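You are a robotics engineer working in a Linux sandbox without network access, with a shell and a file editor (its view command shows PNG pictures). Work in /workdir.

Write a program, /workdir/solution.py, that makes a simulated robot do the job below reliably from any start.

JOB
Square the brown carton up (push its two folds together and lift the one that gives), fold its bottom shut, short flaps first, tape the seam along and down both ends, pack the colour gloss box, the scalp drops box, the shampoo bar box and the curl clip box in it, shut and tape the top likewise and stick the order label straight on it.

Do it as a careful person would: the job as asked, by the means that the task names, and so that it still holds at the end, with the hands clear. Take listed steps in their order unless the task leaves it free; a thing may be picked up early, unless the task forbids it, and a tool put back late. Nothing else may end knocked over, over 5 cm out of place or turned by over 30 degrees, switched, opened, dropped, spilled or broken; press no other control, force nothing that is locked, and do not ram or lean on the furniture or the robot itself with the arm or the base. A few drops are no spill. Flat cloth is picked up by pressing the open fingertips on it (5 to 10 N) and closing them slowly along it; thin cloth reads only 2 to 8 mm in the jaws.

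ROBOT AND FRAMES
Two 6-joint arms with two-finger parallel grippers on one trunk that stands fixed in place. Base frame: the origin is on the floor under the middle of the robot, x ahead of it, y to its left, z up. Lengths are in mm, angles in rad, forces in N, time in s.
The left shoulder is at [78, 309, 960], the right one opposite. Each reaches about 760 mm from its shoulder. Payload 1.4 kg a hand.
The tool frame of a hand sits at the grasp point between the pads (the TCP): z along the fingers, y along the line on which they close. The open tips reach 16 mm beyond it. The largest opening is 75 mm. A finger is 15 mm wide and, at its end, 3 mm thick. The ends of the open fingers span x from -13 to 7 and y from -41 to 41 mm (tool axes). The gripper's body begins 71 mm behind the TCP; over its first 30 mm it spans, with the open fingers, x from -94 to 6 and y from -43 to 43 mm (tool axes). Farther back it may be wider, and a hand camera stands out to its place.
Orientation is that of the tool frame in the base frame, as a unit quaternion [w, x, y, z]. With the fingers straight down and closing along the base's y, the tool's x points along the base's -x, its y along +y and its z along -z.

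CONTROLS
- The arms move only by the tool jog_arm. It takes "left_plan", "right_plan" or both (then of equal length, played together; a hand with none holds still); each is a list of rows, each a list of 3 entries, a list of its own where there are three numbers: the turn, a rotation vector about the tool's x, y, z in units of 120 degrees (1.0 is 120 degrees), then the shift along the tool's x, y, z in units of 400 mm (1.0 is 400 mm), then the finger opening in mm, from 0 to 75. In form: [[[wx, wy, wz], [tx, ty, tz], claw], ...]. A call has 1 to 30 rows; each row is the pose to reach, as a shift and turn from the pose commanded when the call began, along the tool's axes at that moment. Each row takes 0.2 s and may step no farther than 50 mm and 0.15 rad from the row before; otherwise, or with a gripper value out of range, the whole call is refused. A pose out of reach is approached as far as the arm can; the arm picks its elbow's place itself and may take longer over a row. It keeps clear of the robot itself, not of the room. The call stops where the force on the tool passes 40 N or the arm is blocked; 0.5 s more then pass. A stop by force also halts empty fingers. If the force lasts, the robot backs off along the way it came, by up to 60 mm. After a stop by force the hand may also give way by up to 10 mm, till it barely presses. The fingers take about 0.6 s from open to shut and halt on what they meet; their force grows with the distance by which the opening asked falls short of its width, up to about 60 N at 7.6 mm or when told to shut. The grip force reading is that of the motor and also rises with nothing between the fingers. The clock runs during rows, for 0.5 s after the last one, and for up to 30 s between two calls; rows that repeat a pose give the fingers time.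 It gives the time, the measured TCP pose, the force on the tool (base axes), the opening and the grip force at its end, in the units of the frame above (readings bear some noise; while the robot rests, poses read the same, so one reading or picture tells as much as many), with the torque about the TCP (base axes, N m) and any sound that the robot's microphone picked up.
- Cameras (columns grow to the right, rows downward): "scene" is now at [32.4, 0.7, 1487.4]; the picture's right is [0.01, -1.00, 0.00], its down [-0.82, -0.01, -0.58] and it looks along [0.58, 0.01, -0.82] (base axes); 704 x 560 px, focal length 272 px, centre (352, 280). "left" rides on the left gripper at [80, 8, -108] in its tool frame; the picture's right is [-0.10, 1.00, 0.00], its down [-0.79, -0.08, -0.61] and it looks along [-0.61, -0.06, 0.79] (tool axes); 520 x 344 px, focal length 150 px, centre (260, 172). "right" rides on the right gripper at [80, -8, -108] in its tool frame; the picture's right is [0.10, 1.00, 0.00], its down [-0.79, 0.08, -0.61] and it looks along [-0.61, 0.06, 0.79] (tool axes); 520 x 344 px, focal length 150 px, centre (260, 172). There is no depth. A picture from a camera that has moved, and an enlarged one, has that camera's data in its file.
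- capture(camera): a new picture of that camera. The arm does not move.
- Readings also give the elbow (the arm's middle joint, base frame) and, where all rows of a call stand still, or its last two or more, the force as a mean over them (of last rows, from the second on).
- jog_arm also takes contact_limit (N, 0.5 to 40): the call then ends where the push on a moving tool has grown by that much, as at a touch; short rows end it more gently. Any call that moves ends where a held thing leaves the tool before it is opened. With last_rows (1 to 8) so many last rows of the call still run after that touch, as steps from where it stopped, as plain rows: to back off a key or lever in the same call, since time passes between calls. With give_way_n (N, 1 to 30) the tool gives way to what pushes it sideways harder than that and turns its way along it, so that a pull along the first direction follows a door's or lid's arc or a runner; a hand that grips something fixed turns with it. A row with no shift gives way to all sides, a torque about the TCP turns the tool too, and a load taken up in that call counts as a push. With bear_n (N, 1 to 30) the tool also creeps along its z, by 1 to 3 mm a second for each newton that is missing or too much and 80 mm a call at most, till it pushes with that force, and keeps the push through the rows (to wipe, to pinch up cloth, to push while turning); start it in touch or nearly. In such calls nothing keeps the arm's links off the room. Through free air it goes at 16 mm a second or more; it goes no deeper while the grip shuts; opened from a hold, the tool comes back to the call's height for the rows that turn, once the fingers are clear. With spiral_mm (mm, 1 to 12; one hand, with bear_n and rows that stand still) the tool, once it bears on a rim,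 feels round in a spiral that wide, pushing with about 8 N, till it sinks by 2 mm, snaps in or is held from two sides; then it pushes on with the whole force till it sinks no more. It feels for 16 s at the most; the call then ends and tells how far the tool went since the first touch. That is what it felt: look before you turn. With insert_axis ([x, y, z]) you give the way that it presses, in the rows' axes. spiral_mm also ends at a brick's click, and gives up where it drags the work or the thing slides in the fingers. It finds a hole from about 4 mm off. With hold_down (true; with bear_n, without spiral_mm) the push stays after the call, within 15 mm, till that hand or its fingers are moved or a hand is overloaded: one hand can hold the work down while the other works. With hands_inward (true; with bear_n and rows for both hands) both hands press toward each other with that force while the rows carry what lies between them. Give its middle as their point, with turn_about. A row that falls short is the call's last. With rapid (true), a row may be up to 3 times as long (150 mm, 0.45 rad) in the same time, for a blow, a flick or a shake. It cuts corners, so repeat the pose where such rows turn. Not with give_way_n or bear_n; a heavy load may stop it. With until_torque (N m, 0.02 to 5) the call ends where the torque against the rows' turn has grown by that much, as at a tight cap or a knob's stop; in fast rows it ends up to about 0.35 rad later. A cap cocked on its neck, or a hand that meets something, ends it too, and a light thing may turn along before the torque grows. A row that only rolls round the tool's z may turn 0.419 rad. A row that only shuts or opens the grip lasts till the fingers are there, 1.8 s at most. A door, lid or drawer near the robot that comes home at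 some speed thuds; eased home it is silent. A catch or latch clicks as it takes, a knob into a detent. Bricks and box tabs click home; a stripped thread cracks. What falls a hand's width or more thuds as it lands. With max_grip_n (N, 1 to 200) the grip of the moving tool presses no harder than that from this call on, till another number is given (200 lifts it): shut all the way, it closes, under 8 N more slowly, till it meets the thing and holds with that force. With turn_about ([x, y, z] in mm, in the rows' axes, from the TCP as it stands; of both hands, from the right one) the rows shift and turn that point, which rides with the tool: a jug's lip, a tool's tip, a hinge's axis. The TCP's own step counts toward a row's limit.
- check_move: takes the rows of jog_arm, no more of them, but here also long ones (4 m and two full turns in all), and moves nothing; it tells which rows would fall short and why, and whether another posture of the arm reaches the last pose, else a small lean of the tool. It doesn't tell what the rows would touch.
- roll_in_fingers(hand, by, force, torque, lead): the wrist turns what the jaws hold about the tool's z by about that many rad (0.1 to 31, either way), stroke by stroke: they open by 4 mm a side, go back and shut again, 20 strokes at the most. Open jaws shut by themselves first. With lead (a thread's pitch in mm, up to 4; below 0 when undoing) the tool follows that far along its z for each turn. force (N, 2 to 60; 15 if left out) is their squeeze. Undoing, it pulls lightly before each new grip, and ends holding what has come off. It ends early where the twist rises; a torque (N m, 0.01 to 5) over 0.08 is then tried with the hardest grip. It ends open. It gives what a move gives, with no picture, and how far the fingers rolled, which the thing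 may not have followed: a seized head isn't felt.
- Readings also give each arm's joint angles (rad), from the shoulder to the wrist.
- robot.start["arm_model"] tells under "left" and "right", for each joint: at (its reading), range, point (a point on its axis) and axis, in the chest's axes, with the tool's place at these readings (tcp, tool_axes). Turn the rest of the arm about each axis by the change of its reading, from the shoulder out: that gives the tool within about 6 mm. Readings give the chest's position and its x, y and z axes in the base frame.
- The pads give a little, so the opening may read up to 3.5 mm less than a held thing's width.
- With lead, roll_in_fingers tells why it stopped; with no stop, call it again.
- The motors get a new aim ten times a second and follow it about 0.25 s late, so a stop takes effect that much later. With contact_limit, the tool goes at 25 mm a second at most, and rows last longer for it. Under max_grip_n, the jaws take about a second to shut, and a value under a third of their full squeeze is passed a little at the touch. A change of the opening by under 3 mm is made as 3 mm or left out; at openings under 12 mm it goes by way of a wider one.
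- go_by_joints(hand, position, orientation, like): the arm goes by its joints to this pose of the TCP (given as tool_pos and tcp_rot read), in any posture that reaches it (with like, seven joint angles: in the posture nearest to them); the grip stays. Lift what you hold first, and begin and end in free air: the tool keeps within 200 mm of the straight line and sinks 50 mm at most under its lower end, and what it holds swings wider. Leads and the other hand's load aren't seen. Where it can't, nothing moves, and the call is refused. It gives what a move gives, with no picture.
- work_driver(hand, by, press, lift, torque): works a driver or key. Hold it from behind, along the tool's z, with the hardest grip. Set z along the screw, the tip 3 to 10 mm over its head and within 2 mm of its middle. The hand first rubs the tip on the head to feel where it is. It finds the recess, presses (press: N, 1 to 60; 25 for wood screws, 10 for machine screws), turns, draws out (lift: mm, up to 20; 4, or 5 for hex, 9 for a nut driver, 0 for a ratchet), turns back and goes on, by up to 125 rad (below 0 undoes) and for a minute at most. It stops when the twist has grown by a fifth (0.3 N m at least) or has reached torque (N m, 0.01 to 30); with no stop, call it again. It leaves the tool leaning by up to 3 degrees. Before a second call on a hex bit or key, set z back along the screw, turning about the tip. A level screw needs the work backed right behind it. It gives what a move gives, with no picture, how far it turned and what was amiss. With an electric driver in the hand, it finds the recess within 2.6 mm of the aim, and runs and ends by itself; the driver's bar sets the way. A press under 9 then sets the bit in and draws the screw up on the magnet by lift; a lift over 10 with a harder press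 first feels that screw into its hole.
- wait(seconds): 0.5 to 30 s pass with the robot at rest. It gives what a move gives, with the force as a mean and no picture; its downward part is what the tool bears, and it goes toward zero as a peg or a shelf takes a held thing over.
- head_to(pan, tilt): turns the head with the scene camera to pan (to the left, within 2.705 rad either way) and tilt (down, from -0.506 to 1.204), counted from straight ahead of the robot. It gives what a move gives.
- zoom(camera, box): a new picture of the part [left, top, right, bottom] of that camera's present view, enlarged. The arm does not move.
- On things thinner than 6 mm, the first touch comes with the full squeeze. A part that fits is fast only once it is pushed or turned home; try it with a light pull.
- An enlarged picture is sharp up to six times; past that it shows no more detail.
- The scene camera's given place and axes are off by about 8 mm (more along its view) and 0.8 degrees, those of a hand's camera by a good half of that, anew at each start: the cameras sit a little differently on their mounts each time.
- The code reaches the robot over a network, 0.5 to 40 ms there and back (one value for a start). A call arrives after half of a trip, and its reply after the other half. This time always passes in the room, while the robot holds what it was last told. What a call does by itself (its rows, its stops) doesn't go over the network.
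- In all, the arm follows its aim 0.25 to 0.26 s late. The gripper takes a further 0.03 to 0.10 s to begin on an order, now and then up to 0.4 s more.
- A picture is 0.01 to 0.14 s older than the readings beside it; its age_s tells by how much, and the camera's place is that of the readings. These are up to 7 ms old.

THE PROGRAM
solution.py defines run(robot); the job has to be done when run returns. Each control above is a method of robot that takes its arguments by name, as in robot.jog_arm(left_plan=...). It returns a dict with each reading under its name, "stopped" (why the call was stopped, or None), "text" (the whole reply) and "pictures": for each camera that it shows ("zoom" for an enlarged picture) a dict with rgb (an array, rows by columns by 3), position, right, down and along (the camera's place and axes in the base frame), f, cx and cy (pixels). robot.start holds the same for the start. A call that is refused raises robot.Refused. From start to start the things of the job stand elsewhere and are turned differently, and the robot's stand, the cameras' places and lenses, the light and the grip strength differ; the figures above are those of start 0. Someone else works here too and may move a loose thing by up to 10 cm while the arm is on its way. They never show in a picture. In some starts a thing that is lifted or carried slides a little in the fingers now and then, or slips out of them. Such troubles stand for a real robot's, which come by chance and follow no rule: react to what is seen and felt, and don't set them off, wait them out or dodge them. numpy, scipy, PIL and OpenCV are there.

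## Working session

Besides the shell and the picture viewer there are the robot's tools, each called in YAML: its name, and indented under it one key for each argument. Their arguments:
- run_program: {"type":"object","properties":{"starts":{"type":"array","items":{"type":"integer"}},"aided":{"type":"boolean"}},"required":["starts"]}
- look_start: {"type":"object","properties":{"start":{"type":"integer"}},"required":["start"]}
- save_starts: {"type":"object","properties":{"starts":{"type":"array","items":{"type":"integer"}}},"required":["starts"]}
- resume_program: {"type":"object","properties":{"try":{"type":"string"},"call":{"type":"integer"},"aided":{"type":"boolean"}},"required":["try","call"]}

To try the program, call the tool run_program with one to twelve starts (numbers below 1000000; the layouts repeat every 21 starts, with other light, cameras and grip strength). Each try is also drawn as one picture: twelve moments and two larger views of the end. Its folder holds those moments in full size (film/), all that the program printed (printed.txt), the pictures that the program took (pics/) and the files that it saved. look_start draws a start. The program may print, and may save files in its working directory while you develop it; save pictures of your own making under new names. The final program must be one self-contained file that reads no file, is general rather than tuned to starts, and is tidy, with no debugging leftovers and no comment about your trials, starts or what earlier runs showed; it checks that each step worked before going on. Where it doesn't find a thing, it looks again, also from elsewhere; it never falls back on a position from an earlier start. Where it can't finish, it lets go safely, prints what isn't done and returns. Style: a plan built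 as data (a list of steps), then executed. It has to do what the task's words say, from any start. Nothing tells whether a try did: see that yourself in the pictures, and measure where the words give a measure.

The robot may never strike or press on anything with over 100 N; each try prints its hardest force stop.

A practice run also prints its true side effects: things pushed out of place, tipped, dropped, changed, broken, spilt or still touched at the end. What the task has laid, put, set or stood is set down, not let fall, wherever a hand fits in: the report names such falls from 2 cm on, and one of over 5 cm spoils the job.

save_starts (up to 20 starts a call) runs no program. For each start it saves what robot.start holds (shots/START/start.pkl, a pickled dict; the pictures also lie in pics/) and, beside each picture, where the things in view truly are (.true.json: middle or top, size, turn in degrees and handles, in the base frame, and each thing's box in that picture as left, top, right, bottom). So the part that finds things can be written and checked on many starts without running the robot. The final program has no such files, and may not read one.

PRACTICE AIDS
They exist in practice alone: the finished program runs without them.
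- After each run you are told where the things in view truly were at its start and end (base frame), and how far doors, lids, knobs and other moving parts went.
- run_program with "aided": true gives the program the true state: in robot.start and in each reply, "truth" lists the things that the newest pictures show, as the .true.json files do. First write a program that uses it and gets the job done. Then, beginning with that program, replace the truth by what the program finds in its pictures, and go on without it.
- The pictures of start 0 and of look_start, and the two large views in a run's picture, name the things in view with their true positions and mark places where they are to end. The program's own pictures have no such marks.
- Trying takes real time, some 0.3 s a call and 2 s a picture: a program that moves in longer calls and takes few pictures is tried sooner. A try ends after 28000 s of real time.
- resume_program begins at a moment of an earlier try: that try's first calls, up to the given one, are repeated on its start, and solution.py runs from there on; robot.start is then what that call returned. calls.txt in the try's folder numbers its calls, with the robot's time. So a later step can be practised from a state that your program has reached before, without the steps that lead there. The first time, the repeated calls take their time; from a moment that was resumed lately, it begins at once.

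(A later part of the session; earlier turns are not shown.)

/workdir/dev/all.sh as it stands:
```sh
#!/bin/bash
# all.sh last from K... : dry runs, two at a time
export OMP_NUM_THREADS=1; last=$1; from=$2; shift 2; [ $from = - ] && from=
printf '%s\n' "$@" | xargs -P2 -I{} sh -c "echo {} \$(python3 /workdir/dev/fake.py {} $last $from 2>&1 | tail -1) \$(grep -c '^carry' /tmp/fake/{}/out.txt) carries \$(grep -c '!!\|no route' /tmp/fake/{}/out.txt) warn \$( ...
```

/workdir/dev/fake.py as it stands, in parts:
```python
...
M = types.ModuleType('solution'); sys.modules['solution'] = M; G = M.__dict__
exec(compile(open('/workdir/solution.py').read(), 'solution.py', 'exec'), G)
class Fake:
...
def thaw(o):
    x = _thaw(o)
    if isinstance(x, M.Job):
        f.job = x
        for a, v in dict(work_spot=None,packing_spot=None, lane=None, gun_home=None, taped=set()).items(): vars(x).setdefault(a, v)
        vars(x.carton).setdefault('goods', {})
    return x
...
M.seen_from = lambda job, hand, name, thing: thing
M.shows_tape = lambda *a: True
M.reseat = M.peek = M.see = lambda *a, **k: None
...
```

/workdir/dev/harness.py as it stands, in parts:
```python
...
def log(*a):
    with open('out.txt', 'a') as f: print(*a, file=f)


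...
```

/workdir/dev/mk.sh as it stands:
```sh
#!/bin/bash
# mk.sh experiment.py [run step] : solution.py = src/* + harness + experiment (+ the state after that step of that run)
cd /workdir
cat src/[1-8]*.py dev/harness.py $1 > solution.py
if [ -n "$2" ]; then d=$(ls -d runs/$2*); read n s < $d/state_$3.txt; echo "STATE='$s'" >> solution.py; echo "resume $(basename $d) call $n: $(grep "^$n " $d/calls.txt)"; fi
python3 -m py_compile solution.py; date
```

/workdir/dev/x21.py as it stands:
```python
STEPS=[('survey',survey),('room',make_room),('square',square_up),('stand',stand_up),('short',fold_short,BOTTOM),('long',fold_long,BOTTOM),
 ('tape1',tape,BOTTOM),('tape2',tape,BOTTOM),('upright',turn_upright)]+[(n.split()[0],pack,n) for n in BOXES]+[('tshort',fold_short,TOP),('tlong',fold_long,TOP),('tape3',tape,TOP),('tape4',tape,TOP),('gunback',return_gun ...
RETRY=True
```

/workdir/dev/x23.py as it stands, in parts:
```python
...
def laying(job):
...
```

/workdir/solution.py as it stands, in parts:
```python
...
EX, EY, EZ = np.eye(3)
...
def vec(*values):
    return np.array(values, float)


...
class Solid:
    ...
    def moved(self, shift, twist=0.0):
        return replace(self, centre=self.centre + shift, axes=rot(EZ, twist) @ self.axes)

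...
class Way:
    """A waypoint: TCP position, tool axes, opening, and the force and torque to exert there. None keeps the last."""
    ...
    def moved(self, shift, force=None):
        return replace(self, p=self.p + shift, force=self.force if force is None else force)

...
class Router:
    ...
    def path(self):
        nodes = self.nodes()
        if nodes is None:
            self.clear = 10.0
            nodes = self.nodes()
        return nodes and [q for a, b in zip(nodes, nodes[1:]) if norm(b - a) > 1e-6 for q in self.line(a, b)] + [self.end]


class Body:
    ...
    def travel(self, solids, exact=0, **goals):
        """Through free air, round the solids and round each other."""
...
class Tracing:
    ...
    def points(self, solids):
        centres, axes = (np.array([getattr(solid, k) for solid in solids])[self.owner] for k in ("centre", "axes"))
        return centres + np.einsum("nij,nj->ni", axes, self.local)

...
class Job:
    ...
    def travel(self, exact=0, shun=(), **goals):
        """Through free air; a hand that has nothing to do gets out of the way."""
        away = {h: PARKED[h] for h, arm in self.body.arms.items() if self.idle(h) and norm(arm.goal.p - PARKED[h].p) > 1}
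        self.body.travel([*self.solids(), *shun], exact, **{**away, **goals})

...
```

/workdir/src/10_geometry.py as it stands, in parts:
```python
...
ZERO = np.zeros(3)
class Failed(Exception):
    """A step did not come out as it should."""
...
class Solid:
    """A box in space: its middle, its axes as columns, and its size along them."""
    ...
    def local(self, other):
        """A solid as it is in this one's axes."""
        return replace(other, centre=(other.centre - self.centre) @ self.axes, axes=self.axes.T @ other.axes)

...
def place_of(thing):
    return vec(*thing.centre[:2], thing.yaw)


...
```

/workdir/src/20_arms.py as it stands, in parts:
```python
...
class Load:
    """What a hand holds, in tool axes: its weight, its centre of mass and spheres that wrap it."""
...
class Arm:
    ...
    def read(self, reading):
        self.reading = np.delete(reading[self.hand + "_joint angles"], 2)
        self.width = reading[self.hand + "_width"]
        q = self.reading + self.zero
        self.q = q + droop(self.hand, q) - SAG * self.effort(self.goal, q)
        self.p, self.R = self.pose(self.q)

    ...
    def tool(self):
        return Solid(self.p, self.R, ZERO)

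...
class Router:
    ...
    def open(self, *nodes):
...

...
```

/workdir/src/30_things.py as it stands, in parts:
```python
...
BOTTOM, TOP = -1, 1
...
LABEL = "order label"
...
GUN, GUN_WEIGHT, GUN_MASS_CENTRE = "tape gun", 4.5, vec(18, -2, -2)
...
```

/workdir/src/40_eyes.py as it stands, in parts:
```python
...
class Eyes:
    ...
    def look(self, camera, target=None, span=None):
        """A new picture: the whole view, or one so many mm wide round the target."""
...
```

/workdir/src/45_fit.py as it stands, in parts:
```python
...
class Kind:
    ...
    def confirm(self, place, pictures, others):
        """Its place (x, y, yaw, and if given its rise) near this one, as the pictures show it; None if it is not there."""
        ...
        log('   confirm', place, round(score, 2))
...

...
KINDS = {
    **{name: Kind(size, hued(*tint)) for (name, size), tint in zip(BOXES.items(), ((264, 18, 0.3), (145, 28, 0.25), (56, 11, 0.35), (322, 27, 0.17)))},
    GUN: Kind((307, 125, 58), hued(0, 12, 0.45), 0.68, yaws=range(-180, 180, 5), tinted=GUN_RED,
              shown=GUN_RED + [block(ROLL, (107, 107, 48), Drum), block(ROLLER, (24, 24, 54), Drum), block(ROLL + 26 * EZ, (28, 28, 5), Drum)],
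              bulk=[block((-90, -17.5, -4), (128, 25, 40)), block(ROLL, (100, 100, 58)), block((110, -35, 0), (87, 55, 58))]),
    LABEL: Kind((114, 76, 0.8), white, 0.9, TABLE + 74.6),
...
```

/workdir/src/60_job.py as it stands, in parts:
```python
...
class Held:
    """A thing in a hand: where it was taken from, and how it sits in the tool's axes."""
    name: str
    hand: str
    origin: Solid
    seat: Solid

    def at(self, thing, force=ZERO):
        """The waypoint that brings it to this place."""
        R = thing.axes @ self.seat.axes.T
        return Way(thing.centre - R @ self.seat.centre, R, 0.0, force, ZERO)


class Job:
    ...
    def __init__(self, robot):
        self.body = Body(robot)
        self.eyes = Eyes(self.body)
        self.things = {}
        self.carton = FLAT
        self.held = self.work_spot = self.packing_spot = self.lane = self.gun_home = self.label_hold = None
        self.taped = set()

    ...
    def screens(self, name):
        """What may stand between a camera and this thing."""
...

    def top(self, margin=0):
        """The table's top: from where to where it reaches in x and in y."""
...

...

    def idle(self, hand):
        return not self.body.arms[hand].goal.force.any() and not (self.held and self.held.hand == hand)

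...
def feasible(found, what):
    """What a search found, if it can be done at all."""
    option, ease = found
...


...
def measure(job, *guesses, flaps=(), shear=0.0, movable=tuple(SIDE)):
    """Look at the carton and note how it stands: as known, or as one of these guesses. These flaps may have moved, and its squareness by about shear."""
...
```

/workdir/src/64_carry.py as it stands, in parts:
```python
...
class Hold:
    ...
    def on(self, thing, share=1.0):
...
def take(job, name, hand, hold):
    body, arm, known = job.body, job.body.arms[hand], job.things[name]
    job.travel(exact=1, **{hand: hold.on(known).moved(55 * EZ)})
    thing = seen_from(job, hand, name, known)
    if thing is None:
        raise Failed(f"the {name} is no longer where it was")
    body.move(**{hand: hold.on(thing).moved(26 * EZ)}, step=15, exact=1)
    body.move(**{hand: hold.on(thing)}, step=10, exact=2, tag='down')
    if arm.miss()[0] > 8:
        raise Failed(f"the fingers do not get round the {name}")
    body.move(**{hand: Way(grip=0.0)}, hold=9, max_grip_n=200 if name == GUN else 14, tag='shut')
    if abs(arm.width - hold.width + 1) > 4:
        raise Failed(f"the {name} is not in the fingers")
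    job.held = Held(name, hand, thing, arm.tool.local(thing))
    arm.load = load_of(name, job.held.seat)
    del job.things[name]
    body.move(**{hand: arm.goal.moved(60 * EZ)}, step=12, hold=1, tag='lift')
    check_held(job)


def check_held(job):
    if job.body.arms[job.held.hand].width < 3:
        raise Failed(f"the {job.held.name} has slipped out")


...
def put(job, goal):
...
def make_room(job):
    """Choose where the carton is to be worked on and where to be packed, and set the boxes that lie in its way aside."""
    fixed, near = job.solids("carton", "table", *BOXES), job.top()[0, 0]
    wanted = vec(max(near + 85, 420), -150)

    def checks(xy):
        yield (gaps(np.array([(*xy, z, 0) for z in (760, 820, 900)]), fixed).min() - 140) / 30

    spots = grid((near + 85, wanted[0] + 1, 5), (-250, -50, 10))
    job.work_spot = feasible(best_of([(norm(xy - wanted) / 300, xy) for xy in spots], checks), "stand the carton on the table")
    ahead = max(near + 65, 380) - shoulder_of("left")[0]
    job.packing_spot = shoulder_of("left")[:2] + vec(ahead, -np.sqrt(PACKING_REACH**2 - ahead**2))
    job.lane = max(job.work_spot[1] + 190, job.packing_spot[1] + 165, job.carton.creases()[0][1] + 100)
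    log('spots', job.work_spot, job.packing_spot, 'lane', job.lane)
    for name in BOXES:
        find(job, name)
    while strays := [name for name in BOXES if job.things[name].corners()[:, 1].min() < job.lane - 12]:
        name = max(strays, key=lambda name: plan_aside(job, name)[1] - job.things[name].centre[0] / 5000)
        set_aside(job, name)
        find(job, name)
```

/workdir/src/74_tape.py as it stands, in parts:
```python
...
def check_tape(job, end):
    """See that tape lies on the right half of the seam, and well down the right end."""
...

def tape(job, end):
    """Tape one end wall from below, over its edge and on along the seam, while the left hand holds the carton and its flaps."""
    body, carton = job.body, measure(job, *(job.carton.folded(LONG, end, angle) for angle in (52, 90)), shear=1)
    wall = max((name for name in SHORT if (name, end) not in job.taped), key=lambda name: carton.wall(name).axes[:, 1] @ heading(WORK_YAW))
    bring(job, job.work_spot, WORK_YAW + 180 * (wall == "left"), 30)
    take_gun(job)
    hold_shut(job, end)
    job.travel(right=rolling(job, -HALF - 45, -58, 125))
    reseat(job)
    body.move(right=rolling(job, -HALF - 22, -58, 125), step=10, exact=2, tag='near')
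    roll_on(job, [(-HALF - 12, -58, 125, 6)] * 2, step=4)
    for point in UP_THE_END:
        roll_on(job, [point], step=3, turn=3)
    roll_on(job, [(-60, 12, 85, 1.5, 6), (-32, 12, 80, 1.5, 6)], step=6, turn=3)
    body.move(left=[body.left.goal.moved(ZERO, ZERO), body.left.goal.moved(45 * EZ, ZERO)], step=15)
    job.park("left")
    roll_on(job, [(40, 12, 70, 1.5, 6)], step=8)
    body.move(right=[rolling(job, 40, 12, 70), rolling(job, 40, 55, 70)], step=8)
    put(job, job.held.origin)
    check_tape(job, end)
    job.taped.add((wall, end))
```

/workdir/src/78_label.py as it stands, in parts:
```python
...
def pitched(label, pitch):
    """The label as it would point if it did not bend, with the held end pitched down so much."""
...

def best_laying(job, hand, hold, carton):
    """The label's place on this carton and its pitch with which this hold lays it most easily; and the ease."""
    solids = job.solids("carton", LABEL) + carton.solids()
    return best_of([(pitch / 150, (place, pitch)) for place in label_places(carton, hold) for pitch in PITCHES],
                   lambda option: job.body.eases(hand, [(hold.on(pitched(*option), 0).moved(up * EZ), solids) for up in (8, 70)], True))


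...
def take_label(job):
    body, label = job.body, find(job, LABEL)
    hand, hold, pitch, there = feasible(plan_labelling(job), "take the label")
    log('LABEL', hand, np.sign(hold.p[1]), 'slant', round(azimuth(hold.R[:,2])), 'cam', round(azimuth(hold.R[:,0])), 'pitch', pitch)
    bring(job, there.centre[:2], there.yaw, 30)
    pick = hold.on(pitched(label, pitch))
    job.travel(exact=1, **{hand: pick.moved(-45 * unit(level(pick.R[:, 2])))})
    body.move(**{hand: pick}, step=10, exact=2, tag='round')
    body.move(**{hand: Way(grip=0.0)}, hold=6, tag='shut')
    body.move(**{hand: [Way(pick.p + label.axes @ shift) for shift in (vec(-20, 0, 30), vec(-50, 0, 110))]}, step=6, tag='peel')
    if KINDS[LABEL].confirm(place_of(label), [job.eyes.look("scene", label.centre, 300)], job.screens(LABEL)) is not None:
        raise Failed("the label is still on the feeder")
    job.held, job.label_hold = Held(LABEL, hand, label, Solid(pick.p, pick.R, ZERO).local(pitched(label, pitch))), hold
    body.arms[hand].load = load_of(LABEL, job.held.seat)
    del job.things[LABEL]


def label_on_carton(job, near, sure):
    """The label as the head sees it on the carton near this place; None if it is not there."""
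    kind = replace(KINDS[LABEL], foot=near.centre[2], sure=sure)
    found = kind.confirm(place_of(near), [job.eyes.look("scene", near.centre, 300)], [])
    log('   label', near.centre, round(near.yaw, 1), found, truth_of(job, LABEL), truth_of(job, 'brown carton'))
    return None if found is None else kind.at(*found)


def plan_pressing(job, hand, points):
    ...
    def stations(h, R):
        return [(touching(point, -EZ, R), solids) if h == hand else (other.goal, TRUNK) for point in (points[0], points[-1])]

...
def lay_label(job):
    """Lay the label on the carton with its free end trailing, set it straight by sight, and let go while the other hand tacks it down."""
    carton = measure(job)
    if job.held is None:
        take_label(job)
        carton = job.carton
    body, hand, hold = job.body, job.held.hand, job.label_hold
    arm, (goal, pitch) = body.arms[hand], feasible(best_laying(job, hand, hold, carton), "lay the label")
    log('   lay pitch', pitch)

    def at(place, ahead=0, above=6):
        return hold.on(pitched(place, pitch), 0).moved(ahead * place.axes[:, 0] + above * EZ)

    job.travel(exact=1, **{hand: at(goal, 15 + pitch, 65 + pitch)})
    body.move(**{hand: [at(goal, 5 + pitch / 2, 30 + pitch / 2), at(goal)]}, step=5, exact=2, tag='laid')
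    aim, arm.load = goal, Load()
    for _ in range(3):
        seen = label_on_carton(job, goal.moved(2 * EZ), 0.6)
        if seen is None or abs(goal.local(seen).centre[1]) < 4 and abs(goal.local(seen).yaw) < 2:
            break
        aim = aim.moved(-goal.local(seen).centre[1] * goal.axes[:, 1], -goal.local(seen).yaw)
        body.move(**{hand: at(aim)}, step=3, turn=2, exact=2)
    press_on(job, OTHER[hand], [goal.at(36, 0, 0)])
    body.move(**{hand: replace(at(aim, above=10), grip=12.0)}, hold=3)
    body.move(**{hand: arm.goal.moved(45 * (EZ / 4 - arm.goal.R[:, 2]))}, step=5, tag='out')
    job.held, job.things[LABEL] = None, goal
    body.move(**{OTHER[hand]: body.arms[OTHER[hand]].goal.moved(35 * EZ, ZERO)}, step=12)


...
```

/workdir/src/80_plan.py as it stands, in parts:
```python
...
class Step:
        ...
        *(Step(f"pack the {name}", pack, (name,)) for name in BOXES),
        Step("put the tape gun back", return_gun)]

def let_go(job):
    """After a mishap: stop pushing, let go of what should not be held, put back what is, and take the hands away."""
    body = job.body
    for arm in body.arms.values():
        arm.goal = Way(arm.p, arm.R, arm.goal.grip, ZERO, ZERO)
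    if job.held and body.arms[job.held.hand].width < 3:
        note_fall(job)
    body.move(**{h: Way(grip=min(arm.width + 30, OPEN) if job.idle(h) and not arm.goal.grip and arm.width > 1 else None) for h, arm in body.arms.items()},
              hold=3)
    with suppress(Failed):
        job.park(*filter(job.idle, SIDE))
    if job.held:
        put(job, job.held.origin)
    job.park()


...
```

View /workdir/v/a.png

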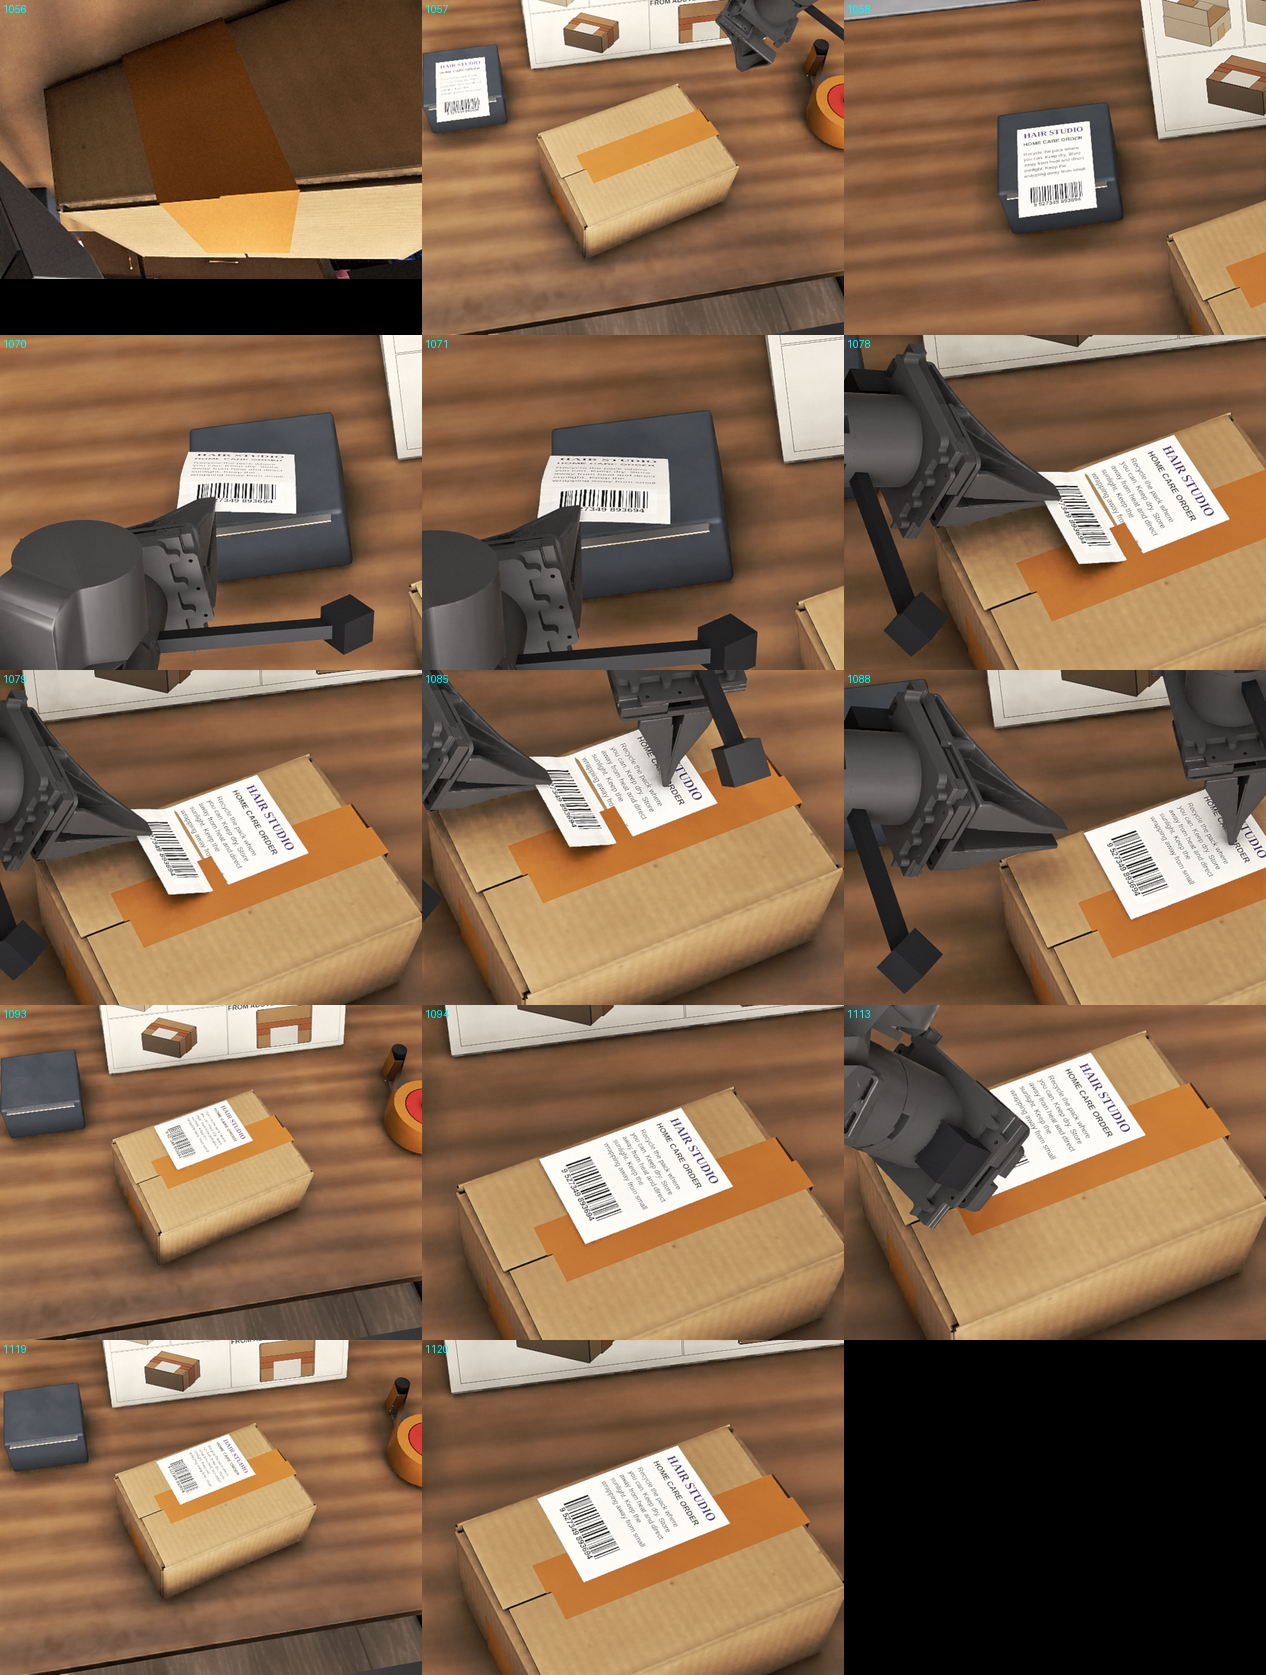

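```bash
cd /workdir && python3 - <<'E'
def sub(p, *pairs):
    s=open(p).read()
    for a,b in zip(pairs[::2],pairs[1::2]):
        assert s.count(a)==1,(p,a,s.count(a))
        s=s.replace(a,b)
    open(p,'w').write(s)
sub('src/60_job.py',
'''    """A thing in a hand: where it was taken from, and how it sits in the tool's axes."""''','''    """A thing in a hand: where it was taken from, how it sits in the tool's axes, and its width between the fingers."""''',
'''    seat: Solid

    def at''','''    seat: Solid
    width: float = 20.0

    def at''',
'self.gun_home = self.label_hold = None','self.gun_home = self.stroked = None',
'''    def idle(self, hand):''','''    def slipped(self):
        return self.held is not None and self.body.arms[self.held.hand].width < min(self.held.width, 3)

    def idle(self, hand):''')
sub('src/64_carry.py',
'Held(name, hand, thing, arm.tool.local(thing))','Held(name, hand, thing, arm.tool.local(thing), hold.width)',
'    if job.body.arms[job.held.hand].width < 3:\n','    if job.slipped():\n')
sub('src/78_label.py',
'''    if KINDS[LABEL].confirm(place_of(label), [job.eyes.look("scene", label.centre, 300)], job.screens(LABEL)) is not None:
        raise Failed("the label is still on the feeder")
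    job.held, job.label_hold = Held(LABEL, hand, label, Solid(pick.p, pick.R, ZERO).local(pitched(label, pitch))), hold
''','''    job.held = Held(LABEL, hand, label, Solid(pick.p, pick.R, ZERO).local(pitched(label, pitch)), -1)
''',
'''    del job.things[LABEL]

''','''    del job.things[LABEL]
    return hand, hold


def check_feeder(job):
    label = job.held.origin
    if KINDS[LABEL].confirm(place_of(label), [job.eyes.look("scene", label.centre, 300)], job.screens(LABEL)) is not None:
        job.body.arms[job.held.hand].load, job.held, job.things[LABEL] = Load(), None, label
        raise Failed("the label is still on the feeder")

''',
'''    carton = measure(job)
    if job.held is None:
        take_label(job)
        carton = job.carton
    body, hand, hold = job.body, job.held.hand, job.label_hold
    arm, (goal, pitch) = body.arms[hand], feasible(best_laying(job, hand, hold, carton), "lay the label")
''','''    measure(job)
    body, (hand, hold) = job.body, take_label(job)
    arm, (goal, pitch) = body.arms[hand], feasible(best_laying(job, hand, hold, job.carton), "lay the label")
''',
'''65 + pitch)})
''','''65 + pitch)})
    check_feeder(job)
''')
sub('src/74_tape.py',
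'def tape(job, end):','def stroke(job, end):',
'''    put(job, job.held.origin)
    check_tape(job, end)
    job.taped.add((wall, end))''','''    job.stroked = wall
    put(job, job.held.origin)


def tape(job, end):
    if not job.stroked:
        stroke(job, end)
    wall, job.stroked = job.stroked, None
    check_tape(job, end)
    job.taped.add((wall, end))

''')
sub('src/80_plan.py',
'''        Step("put the tape gun back", return_gun)]''','''        Step("fold the top's short flaps", fold_short, (TOP,)),
        Step("fold the top's long flaps", fold_long, (TOP,)),
        Step("tape the top over one end", tape, (TOP,)),
        Step("tape the top over the other end", tape, (TOP,)),
        Step("lay the label on the carton", lay_label),
        Step("press the label down", press_label),
        Step("put the tape gun back", return_gun)]''',
'    if job.held and body.arms[job.held.hand].width < 3:\n','    if job.slipped():\n')
sub('dev/x21.py',"('gunback',return_gun)","('lay',lay_label),('press',press_label),('gunback',return_gun)")
sub('dev/fake.py',"gun_home=None,","gun_home=None, stroked=None,",
"M.shows_tape =","M.label_on_carton = lambda job, near, sure: near\nM.check_feeder = lambda job: None\nM.shows_tape =")
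E
head -3 src/76_pack.py; tail -3 src/74_tape.py; dev/mk.sh dev/x21.py; time dev/all.sh - - 0 1 2 3; tail -12 /tmp/fake/0/out.txt | cut -c1-200
```

```text
# ---------------------------------------------------------------- packing

# Two stacks at the right end leave room to bend the left flap well past shut.
    job.taped.add((wall, end))


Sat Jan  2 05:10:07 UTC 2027
0 failed in lay 8 carries 12 warn == tape4 done #693 t=1378.6 cpu=5.3 solution.Failed: an arm was held up on its way
1 8 carries 3 warn == gunback done #726 t=1513.7 cpu=0.3
3 8 carries 1 warn == gunback done #717 t=1499.0 cpu=0.3
2 9 carries 8 warn == gunback done #727 t=1503.8 cpu=0.3
    job.travel(exact=1, **{hand: at(goal, 15 + pitch, 65 + pitch)})
    ~~~~~~~~~~^^^^^^^^^^^^^^^^^^^^^^^^^^^^^^^^^^^^^^^^^^^^^^^^^^^^^
  File "solution.py", line 1241, in travel
    self.body.travel([*self.solids(), *shun], exact, **{**away, **goals})
    ~~~~~~~~~~~~~~~~^^^^^^^^^^^^^^^^^^^^^^^^^^^^^^^^^^^^^^^^^^^^^^^^^^^^^
  File "solution.py", line 621, in travel
    self.follow({h: paths[h]}, goals, exact)
    ~~~~~~~~~~~^^^^^^^^^^^^^^^^^^^^^^^^^^^^^
  File "solution.py", line 590, in follow
    raise Failed("an arm was held up on its way")
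solution.Failed: an arm was held up on its way

real	2m35.162s
user	5m2.029s
sys	0m0.225s
```

```bash
cd /workdir && for k in 0 2 1; do echo "-- $k"; grep '!!\|no route\|??\|LABEL\|lay pitch\|^==' /tmp/fake/$k/out.txt | cut -c1-230 | sed 's/ done.*//' | tr '\n' '|' | sed 's/|==/ /g' | tr '|' '\n'; done; grep "^aim" /tmp/fake/0/out.txt | cut -c1-10 | tr '\n' ' '
```

```text
-- 0
== room  square  stand
  !! reach  left 0.01
  !! reach  left -0.09
  !! reach  left -0.23
  !! reach  left -0.23
  !! reach  left -0.19
  !! reach  left -0.14
  !! reach  left -0.08
  !! reach  left -0.01
  !! reach  left -0.13
  ??  #131 l e=[-12.2  11.6 -25.1] p=[449.7 -77.1 915.3] q=[0.76, 1.16, 0.32, 1.34, 1.45, -0.26] dq=[ 0.  -0.  -7.8  0.1 -0.   0. ] cmd=[-0.4 -1.3  0.9  1.4 -1.  -0.7] apart=8 trunk=107
  !! reach  left -0.12
  ??  #132 l e=[-10.8  10.  -24.3] p=[447.8 -66.6 935.8] q=[0.75, 1.12, 0.32, 1.38, 1.45, -0.28] dq=[ 0.  -0.  -6.9  0.1 -0.   0. ] cmd=[-0.4 -1.3  0.9  1.4 -1.  -0.7] apart=28 trunk=112
  !! reach  left -0.01  short  long  tape1  tape2  upright  colour  scalp  shampoo  curl  tshort  tlong  tape3  tape4
LABEL left 1.0 slant -15 cam -105 pitch 20
   lay pitch 30
  !! reach  left -0.24
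  ??  #702 l e=[-20.5  10.9 -29.1] p=[ 515.  -112.8  914.1] q=[0.49, 1.37, 0.32, 0.86, 0.66, 0.93] dq=[  0.   -0.  -13.8   0.1  -0.   -0. ] cmd=[ 0.4  1.3  0.9  1.4 -1.  -0.7] apart=427 trunk=85
-- 2
== room  square
  no route left [(16, 7), (1, 14)] 2 3 [1.15, 0.49, 2.32, -0.34, 1.79, -0.69] [0.87, 0.31, 2.89, -1.43, 1.41, -1.43]  stand  short
  no route left [(38, 174), (0, 23)] 10 1 [-1.13, 0.21, 1.52, 1.41, 1.57, -0.09] [1.28, 0.53, 1.85, -0.17, 2.15, -0.59]
  no route left [(38, 174), (0, 23)] 10 1 [-1.13, 0.21, 1.52, 1.41, 1.57, -0.09] [1.28, 0.53, 1.85, -0.17, 2.15, -0.59]
  no route left [(0, 17), (38, 174)] 1 10 [1.26, 0.53, 1.85, -0.17, 2.13, -0.6] [-1.13, 0.21, 1.52, 1.41, 1.57, -0.09]
  no route left [(0, 17), (38, 174)] 1 10 [1.26, 0.53, 1.85, -0.17, 2.13, -0.6] [-1.13, 0.21, 1.52, 1.41, 1.57, -0.09]  long  tape1  tape2  upright  colour  scalp  shampoo  curl  tshort  tlong  tape3  tape4
LABEL right 1.0 slant -15 cam 75 pitch 0
   lay pitch 30  lay
  !! reach pressed left -0.19
  !! reach  left -0.09
  ??  #707 l e=[ -6.6  11.1 -21.1] p=[ 360.6 -199.2  870.4] q=[1.04, 1.26, 0.3, 1.28, 1.36, -1.54] dq=[ 0.   0.  -5.3  0.  -0.   0. ] cmd=[0.4 1.3 0.9 1.7 1.2 0.7] apart=204 trunk=77
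  !! reach  left -0.02  press  gunback
-- 1
== room  square
  no route right [(39, 45), (32, 7)] 10 1 [-0.16, 0.09, 2.4, 0.17, 0.87, 0.41] [1.41, 0.39, 2.46, -0.79, 2.65, -1.0]
  !! reach  right -0.06  stand
  !! reach  right 0.0  short  long  tape1  tape2  upright  colour  scalp  shampoo  curl  tshort  tlong  tape3  tape4
LABEL left -1.0 slant 0 cam -90 pitch 20
   lay pitch 30  lay  press  gunback
aim 1.0 [( aim 1.0 [( aim 1.0 [( aim 1.0 [( aim 0.15 [ aim -0.17  aim -0.07  aim 0.2 [( aim 0.36 [ aim 0.6 [( aim 0.03 [ aim 1.0 [( aim 0.71 [ aim 0.71 [ aim 0.61 [ aim 0.61 [ aim 1.0 [( aim 1.0 [( aim 1.0 [( aim 0.52 [ aim 0.72 [ aim 1.0 [( aim 1.0 [( aim 0.72 [ aim -0.01  aim 1.0 [( aim 1.0 [( aim 1.0 [( aim 1.0 [( aim 1.0 [( aim 1.0 [( aim 1.0 [( aim 1.0 [( aim 0.64 [ aim 0.47 [ aim -0.11  aim -0.03  aim 0.38 [ aim 0.85 [ aim 1.0 [( aim 0.13 [ aim 0.9 [( aim 0.9 [( aim 0.79 [ aim 0.79 [ aim 1.0 [( aim 1.0 [( aim 1.0 [( 
```

```bash
cd /workdir && cat > dev/xlay.py <<'E'
def show(job):
    T=job.top(); log('LAY near %d left %d right %d'%(T[0,0],T[1,1],T[1,0]), 'label',place_of(job.things[LABEL]).round(),'leaf',place_of(job.things['leaflet']).round(),'gun',place_of(job.things[GUN]).round(),'flat',place_of(job.carton).round())
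STEPS=[('survey',survey),('show',show)]
E
dev/mk.sh dev/xlay.py >/dev/null; for k in $(seq 0 20); do python3 dev/fake.py $k >/dev/null 2>&1; echo $k $(grep LAY /tmp/fake/$k/out.txt); done
```

```text
0 LAY near 395 left 333 right -863 label [735. 89. 12.] leaf [ 886. -365. 7.] gun [ 585. -540. 4.] flat [ 491. -277. 95.]
1 LAY near 258 left 486 right -710 label [637. 177. 6.] leaf [ 827. -133. -0.] gun [ 494. -399. 17.] flat [ 405. -142. 114.]
2 LAY near 242 left 432 right -765 label [608. 120. 4.] leaf [ 782. -222. -9.] gun [ 456. -485. -1.] flat [ 411. -159. 72.]
3 LAY near 341 left 380 right -816 label [668. 136. -8.] leaf [ 871. -255. -3.] gun [ 563. -553. 20.] flat [ 469. -257. 77.]
4 LAY near 238 left 377 right -818 label [578. 135. 9.] leaf [ 685. -250. -5.] gun [ 486. -576. 5.] flat [ 401. -243. 95.]
5 LAY near 339 left 330 right -868 label [678. 30. 0.] leaf [ 859. -289. 0.] gun [ 556. -588. 10.] flat [ 530. -271. 90.]
6 LAY near 340 left 327 right -872 label [701. 75. -33.] leaf [ 902. -259. -6.] gun [ 583. -608. 17.] flat [ 478. -317. 85.]
7 LAY near 250 left 426 right -770 label [622. 127. -20.] leaf [ 750. -245. 2.] gun [ 463. -520. 12.] flat [ 389. -150. 108.]
8 LAY near 351 left 381 right -814 label [709. 130. -11.] leaf [ 837. -180. -1.] gun [ 695. -554. -7.] flat [ 492. -145. 87.]
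9 LAY near 341 left 376 right -818 label [676. 80. -1.] leaf [ 853. -240. 0.] gun [ 550. -537. 9.] flat [ 527. -219. 90.]
10 LAY near 291 left 322 right -869 label [599. -16. 5.] leaf [ 858. -266. 4.] gun [ 580. -625. 7.] flat [ 442. -366. 80.]
11 LAY near 238 left 330 right -869 label [580. 31. 0.] leaf [ 761. -289. 0.] gun [ 454. -587. 10.] flat [ 430. -270. 90.]
12 LAY near 245 left 383 right -814 label [586. 82. 0.] leaf [ 768. -238. -0.] gun [ 463. -541. 10.] flat [ 438. -219. 90.]
13 LAY near 244 left 275 right -914 label [591. 40. -3.] leaf [ 764. -377. -8.] gun [ 443. -642. -8.] flat [ 405. -309. 98.]
14 LAY near 342 left 381 right -818 label [706. 126. -4.] leaf [ 833. -207. 9.] gun [ 577. -558. -7.] flat [ 524. -225. 96.]
15 LAY near 299 left 379 right -817 label [656. 56. 21.] leaf [ 837. -293. 0.] gun [ 538. -562. 1.] flat [ 464. -253. 65.]
16 LAY near 289 left 330 right -856 label [664. 37. -5.] leaf [ 807. -323. 1.] gun [ 523. -589. 9.] flat [ 450. -264. 117.]
17 LAY near 243 left 479 right -719 label [617. 175. -9.] leaf [ 776. -176. 5.] gun [ 451. -429. 7.] flat [ 420. -146. 89.]
18 LAY near 347 left 380 right -819 label [703. 63. -8.] leaf [ 884. -290. -6.] gun [ 578. -482. 13.] flat [ 459. -228. 92.]
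19 LAY near 244 left 322 right -874 label [610. 69. 11.] leaf [ 729. -276. -15.] gun [ 504. -627. -4.] flat [ 420. -306. 74.]
20 LAY near 344 left 431 right -765 label [693. 104. 6.] leaf [ 862. -225. -1.] gun [ 576. -479. -2.] flat [ 487. -176. 93.]
```

```bash
cd /workdir && cat > dev/sub.py <<'E'
def sub(p, *pairs):
    p = '/workdir/' + p; s = open(p).read()
    for a, b in zip(pairs[::2], pairs[1::2]):
        assert s.count(a) == 1, (p, a, s.count(a))
        s = s.replace(a, b)
    open(p, 'w').write(s)
E
python3 - <<'E'
import sys; sys.path.insert(0,'/workdir/dev')
from sub import sub
sub('src/64_carry.py','    wanted = vec(max(near + 85, 420), -150)\n','    wanted = vec(420, -150) + max(near - 335, 0) * vec(1, 0.8)\n')
sub('src/78_label.py',
'''def best_laying(''','''def laying(hold, place, pitch):
    """The waypoints that bring the label down to this place, backward, so that its drooping end trails."""
    way = hold.on(pitched(place, pitch), 0)
    return [way.moved(ahead * place.axes[:, 0] + above * EZ) for ahead, above in ((15 + pitch, 65 + pitch), (5 + pitch / 2, 30 + pitch / 2), (0, 6))]


def best_laying(''',
'''[(hold.on(pitched(*option), 0).moved(up * EZ), solids) for up in (8, 70)], True))''','''[(way.moved(2 * EZ), solids) for way in laying(hold, *option)], True))''',
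'''
    def at(place, ahead=0, above=6):
        return hold.on(pitched(place, pitch), 0).moved(ahead * place.axes[:, 0] + above * EZ)

    job.travel(exact=1, **{hand: at(goal, 15 + pitch, 65 + pitch)})
''','''    job.travel(exact=1, **{hand: laying(hold, goal, pitch)[0]})
''',
'[at(goal, 5 + pitch / 2, 30 + pitch / 2), at(goal)]','laying(hold, goal, pitch)[1:]',
'{hand: at(aim)}','{hand: laying(hold, aim, pitch)[-1]}',
'replace(at(aim, above=10), grip=12.0)','Way(arm.goal.p + 4 * EZ, grip=12.0)',
'for point in (points[0], points[-1])]','for point in points[:4:3] + points[-4::3]]',
'''Lay the label on the carton with its free end trailing, set''','''Lay the label on the carton, set''')
E
dev/mk.sh dev/x21.py; cp solution.py /tmp/sol_fake.py; sed -i "s#/workdir/solution.py#/tmp/sol_fake.py#" dev/fake.py; sed -i 's#^export OMP#cp /workdir/solution.py /tmp/sol_fake.py; export OMP#' dev/all.sh; (dev/all.sh - - $(seq 0 20) > /tmp/all.txt 2>&1 &) ; sleep 2; cat dev/lg.sh
```

```text
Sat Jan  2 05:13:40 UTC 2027
#!/bin/bash
# lg.sh run [n lines] [grep -v pattern]
cut -c1-${W:-170} /workdir/runs/$1*/out.txt | sed 's/  */ /g; s/np.float64//g' | grep -v "~~~\|File \|^cwd\|\^^^\|${3:-zzzz}" | tail -${2:-40}
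```

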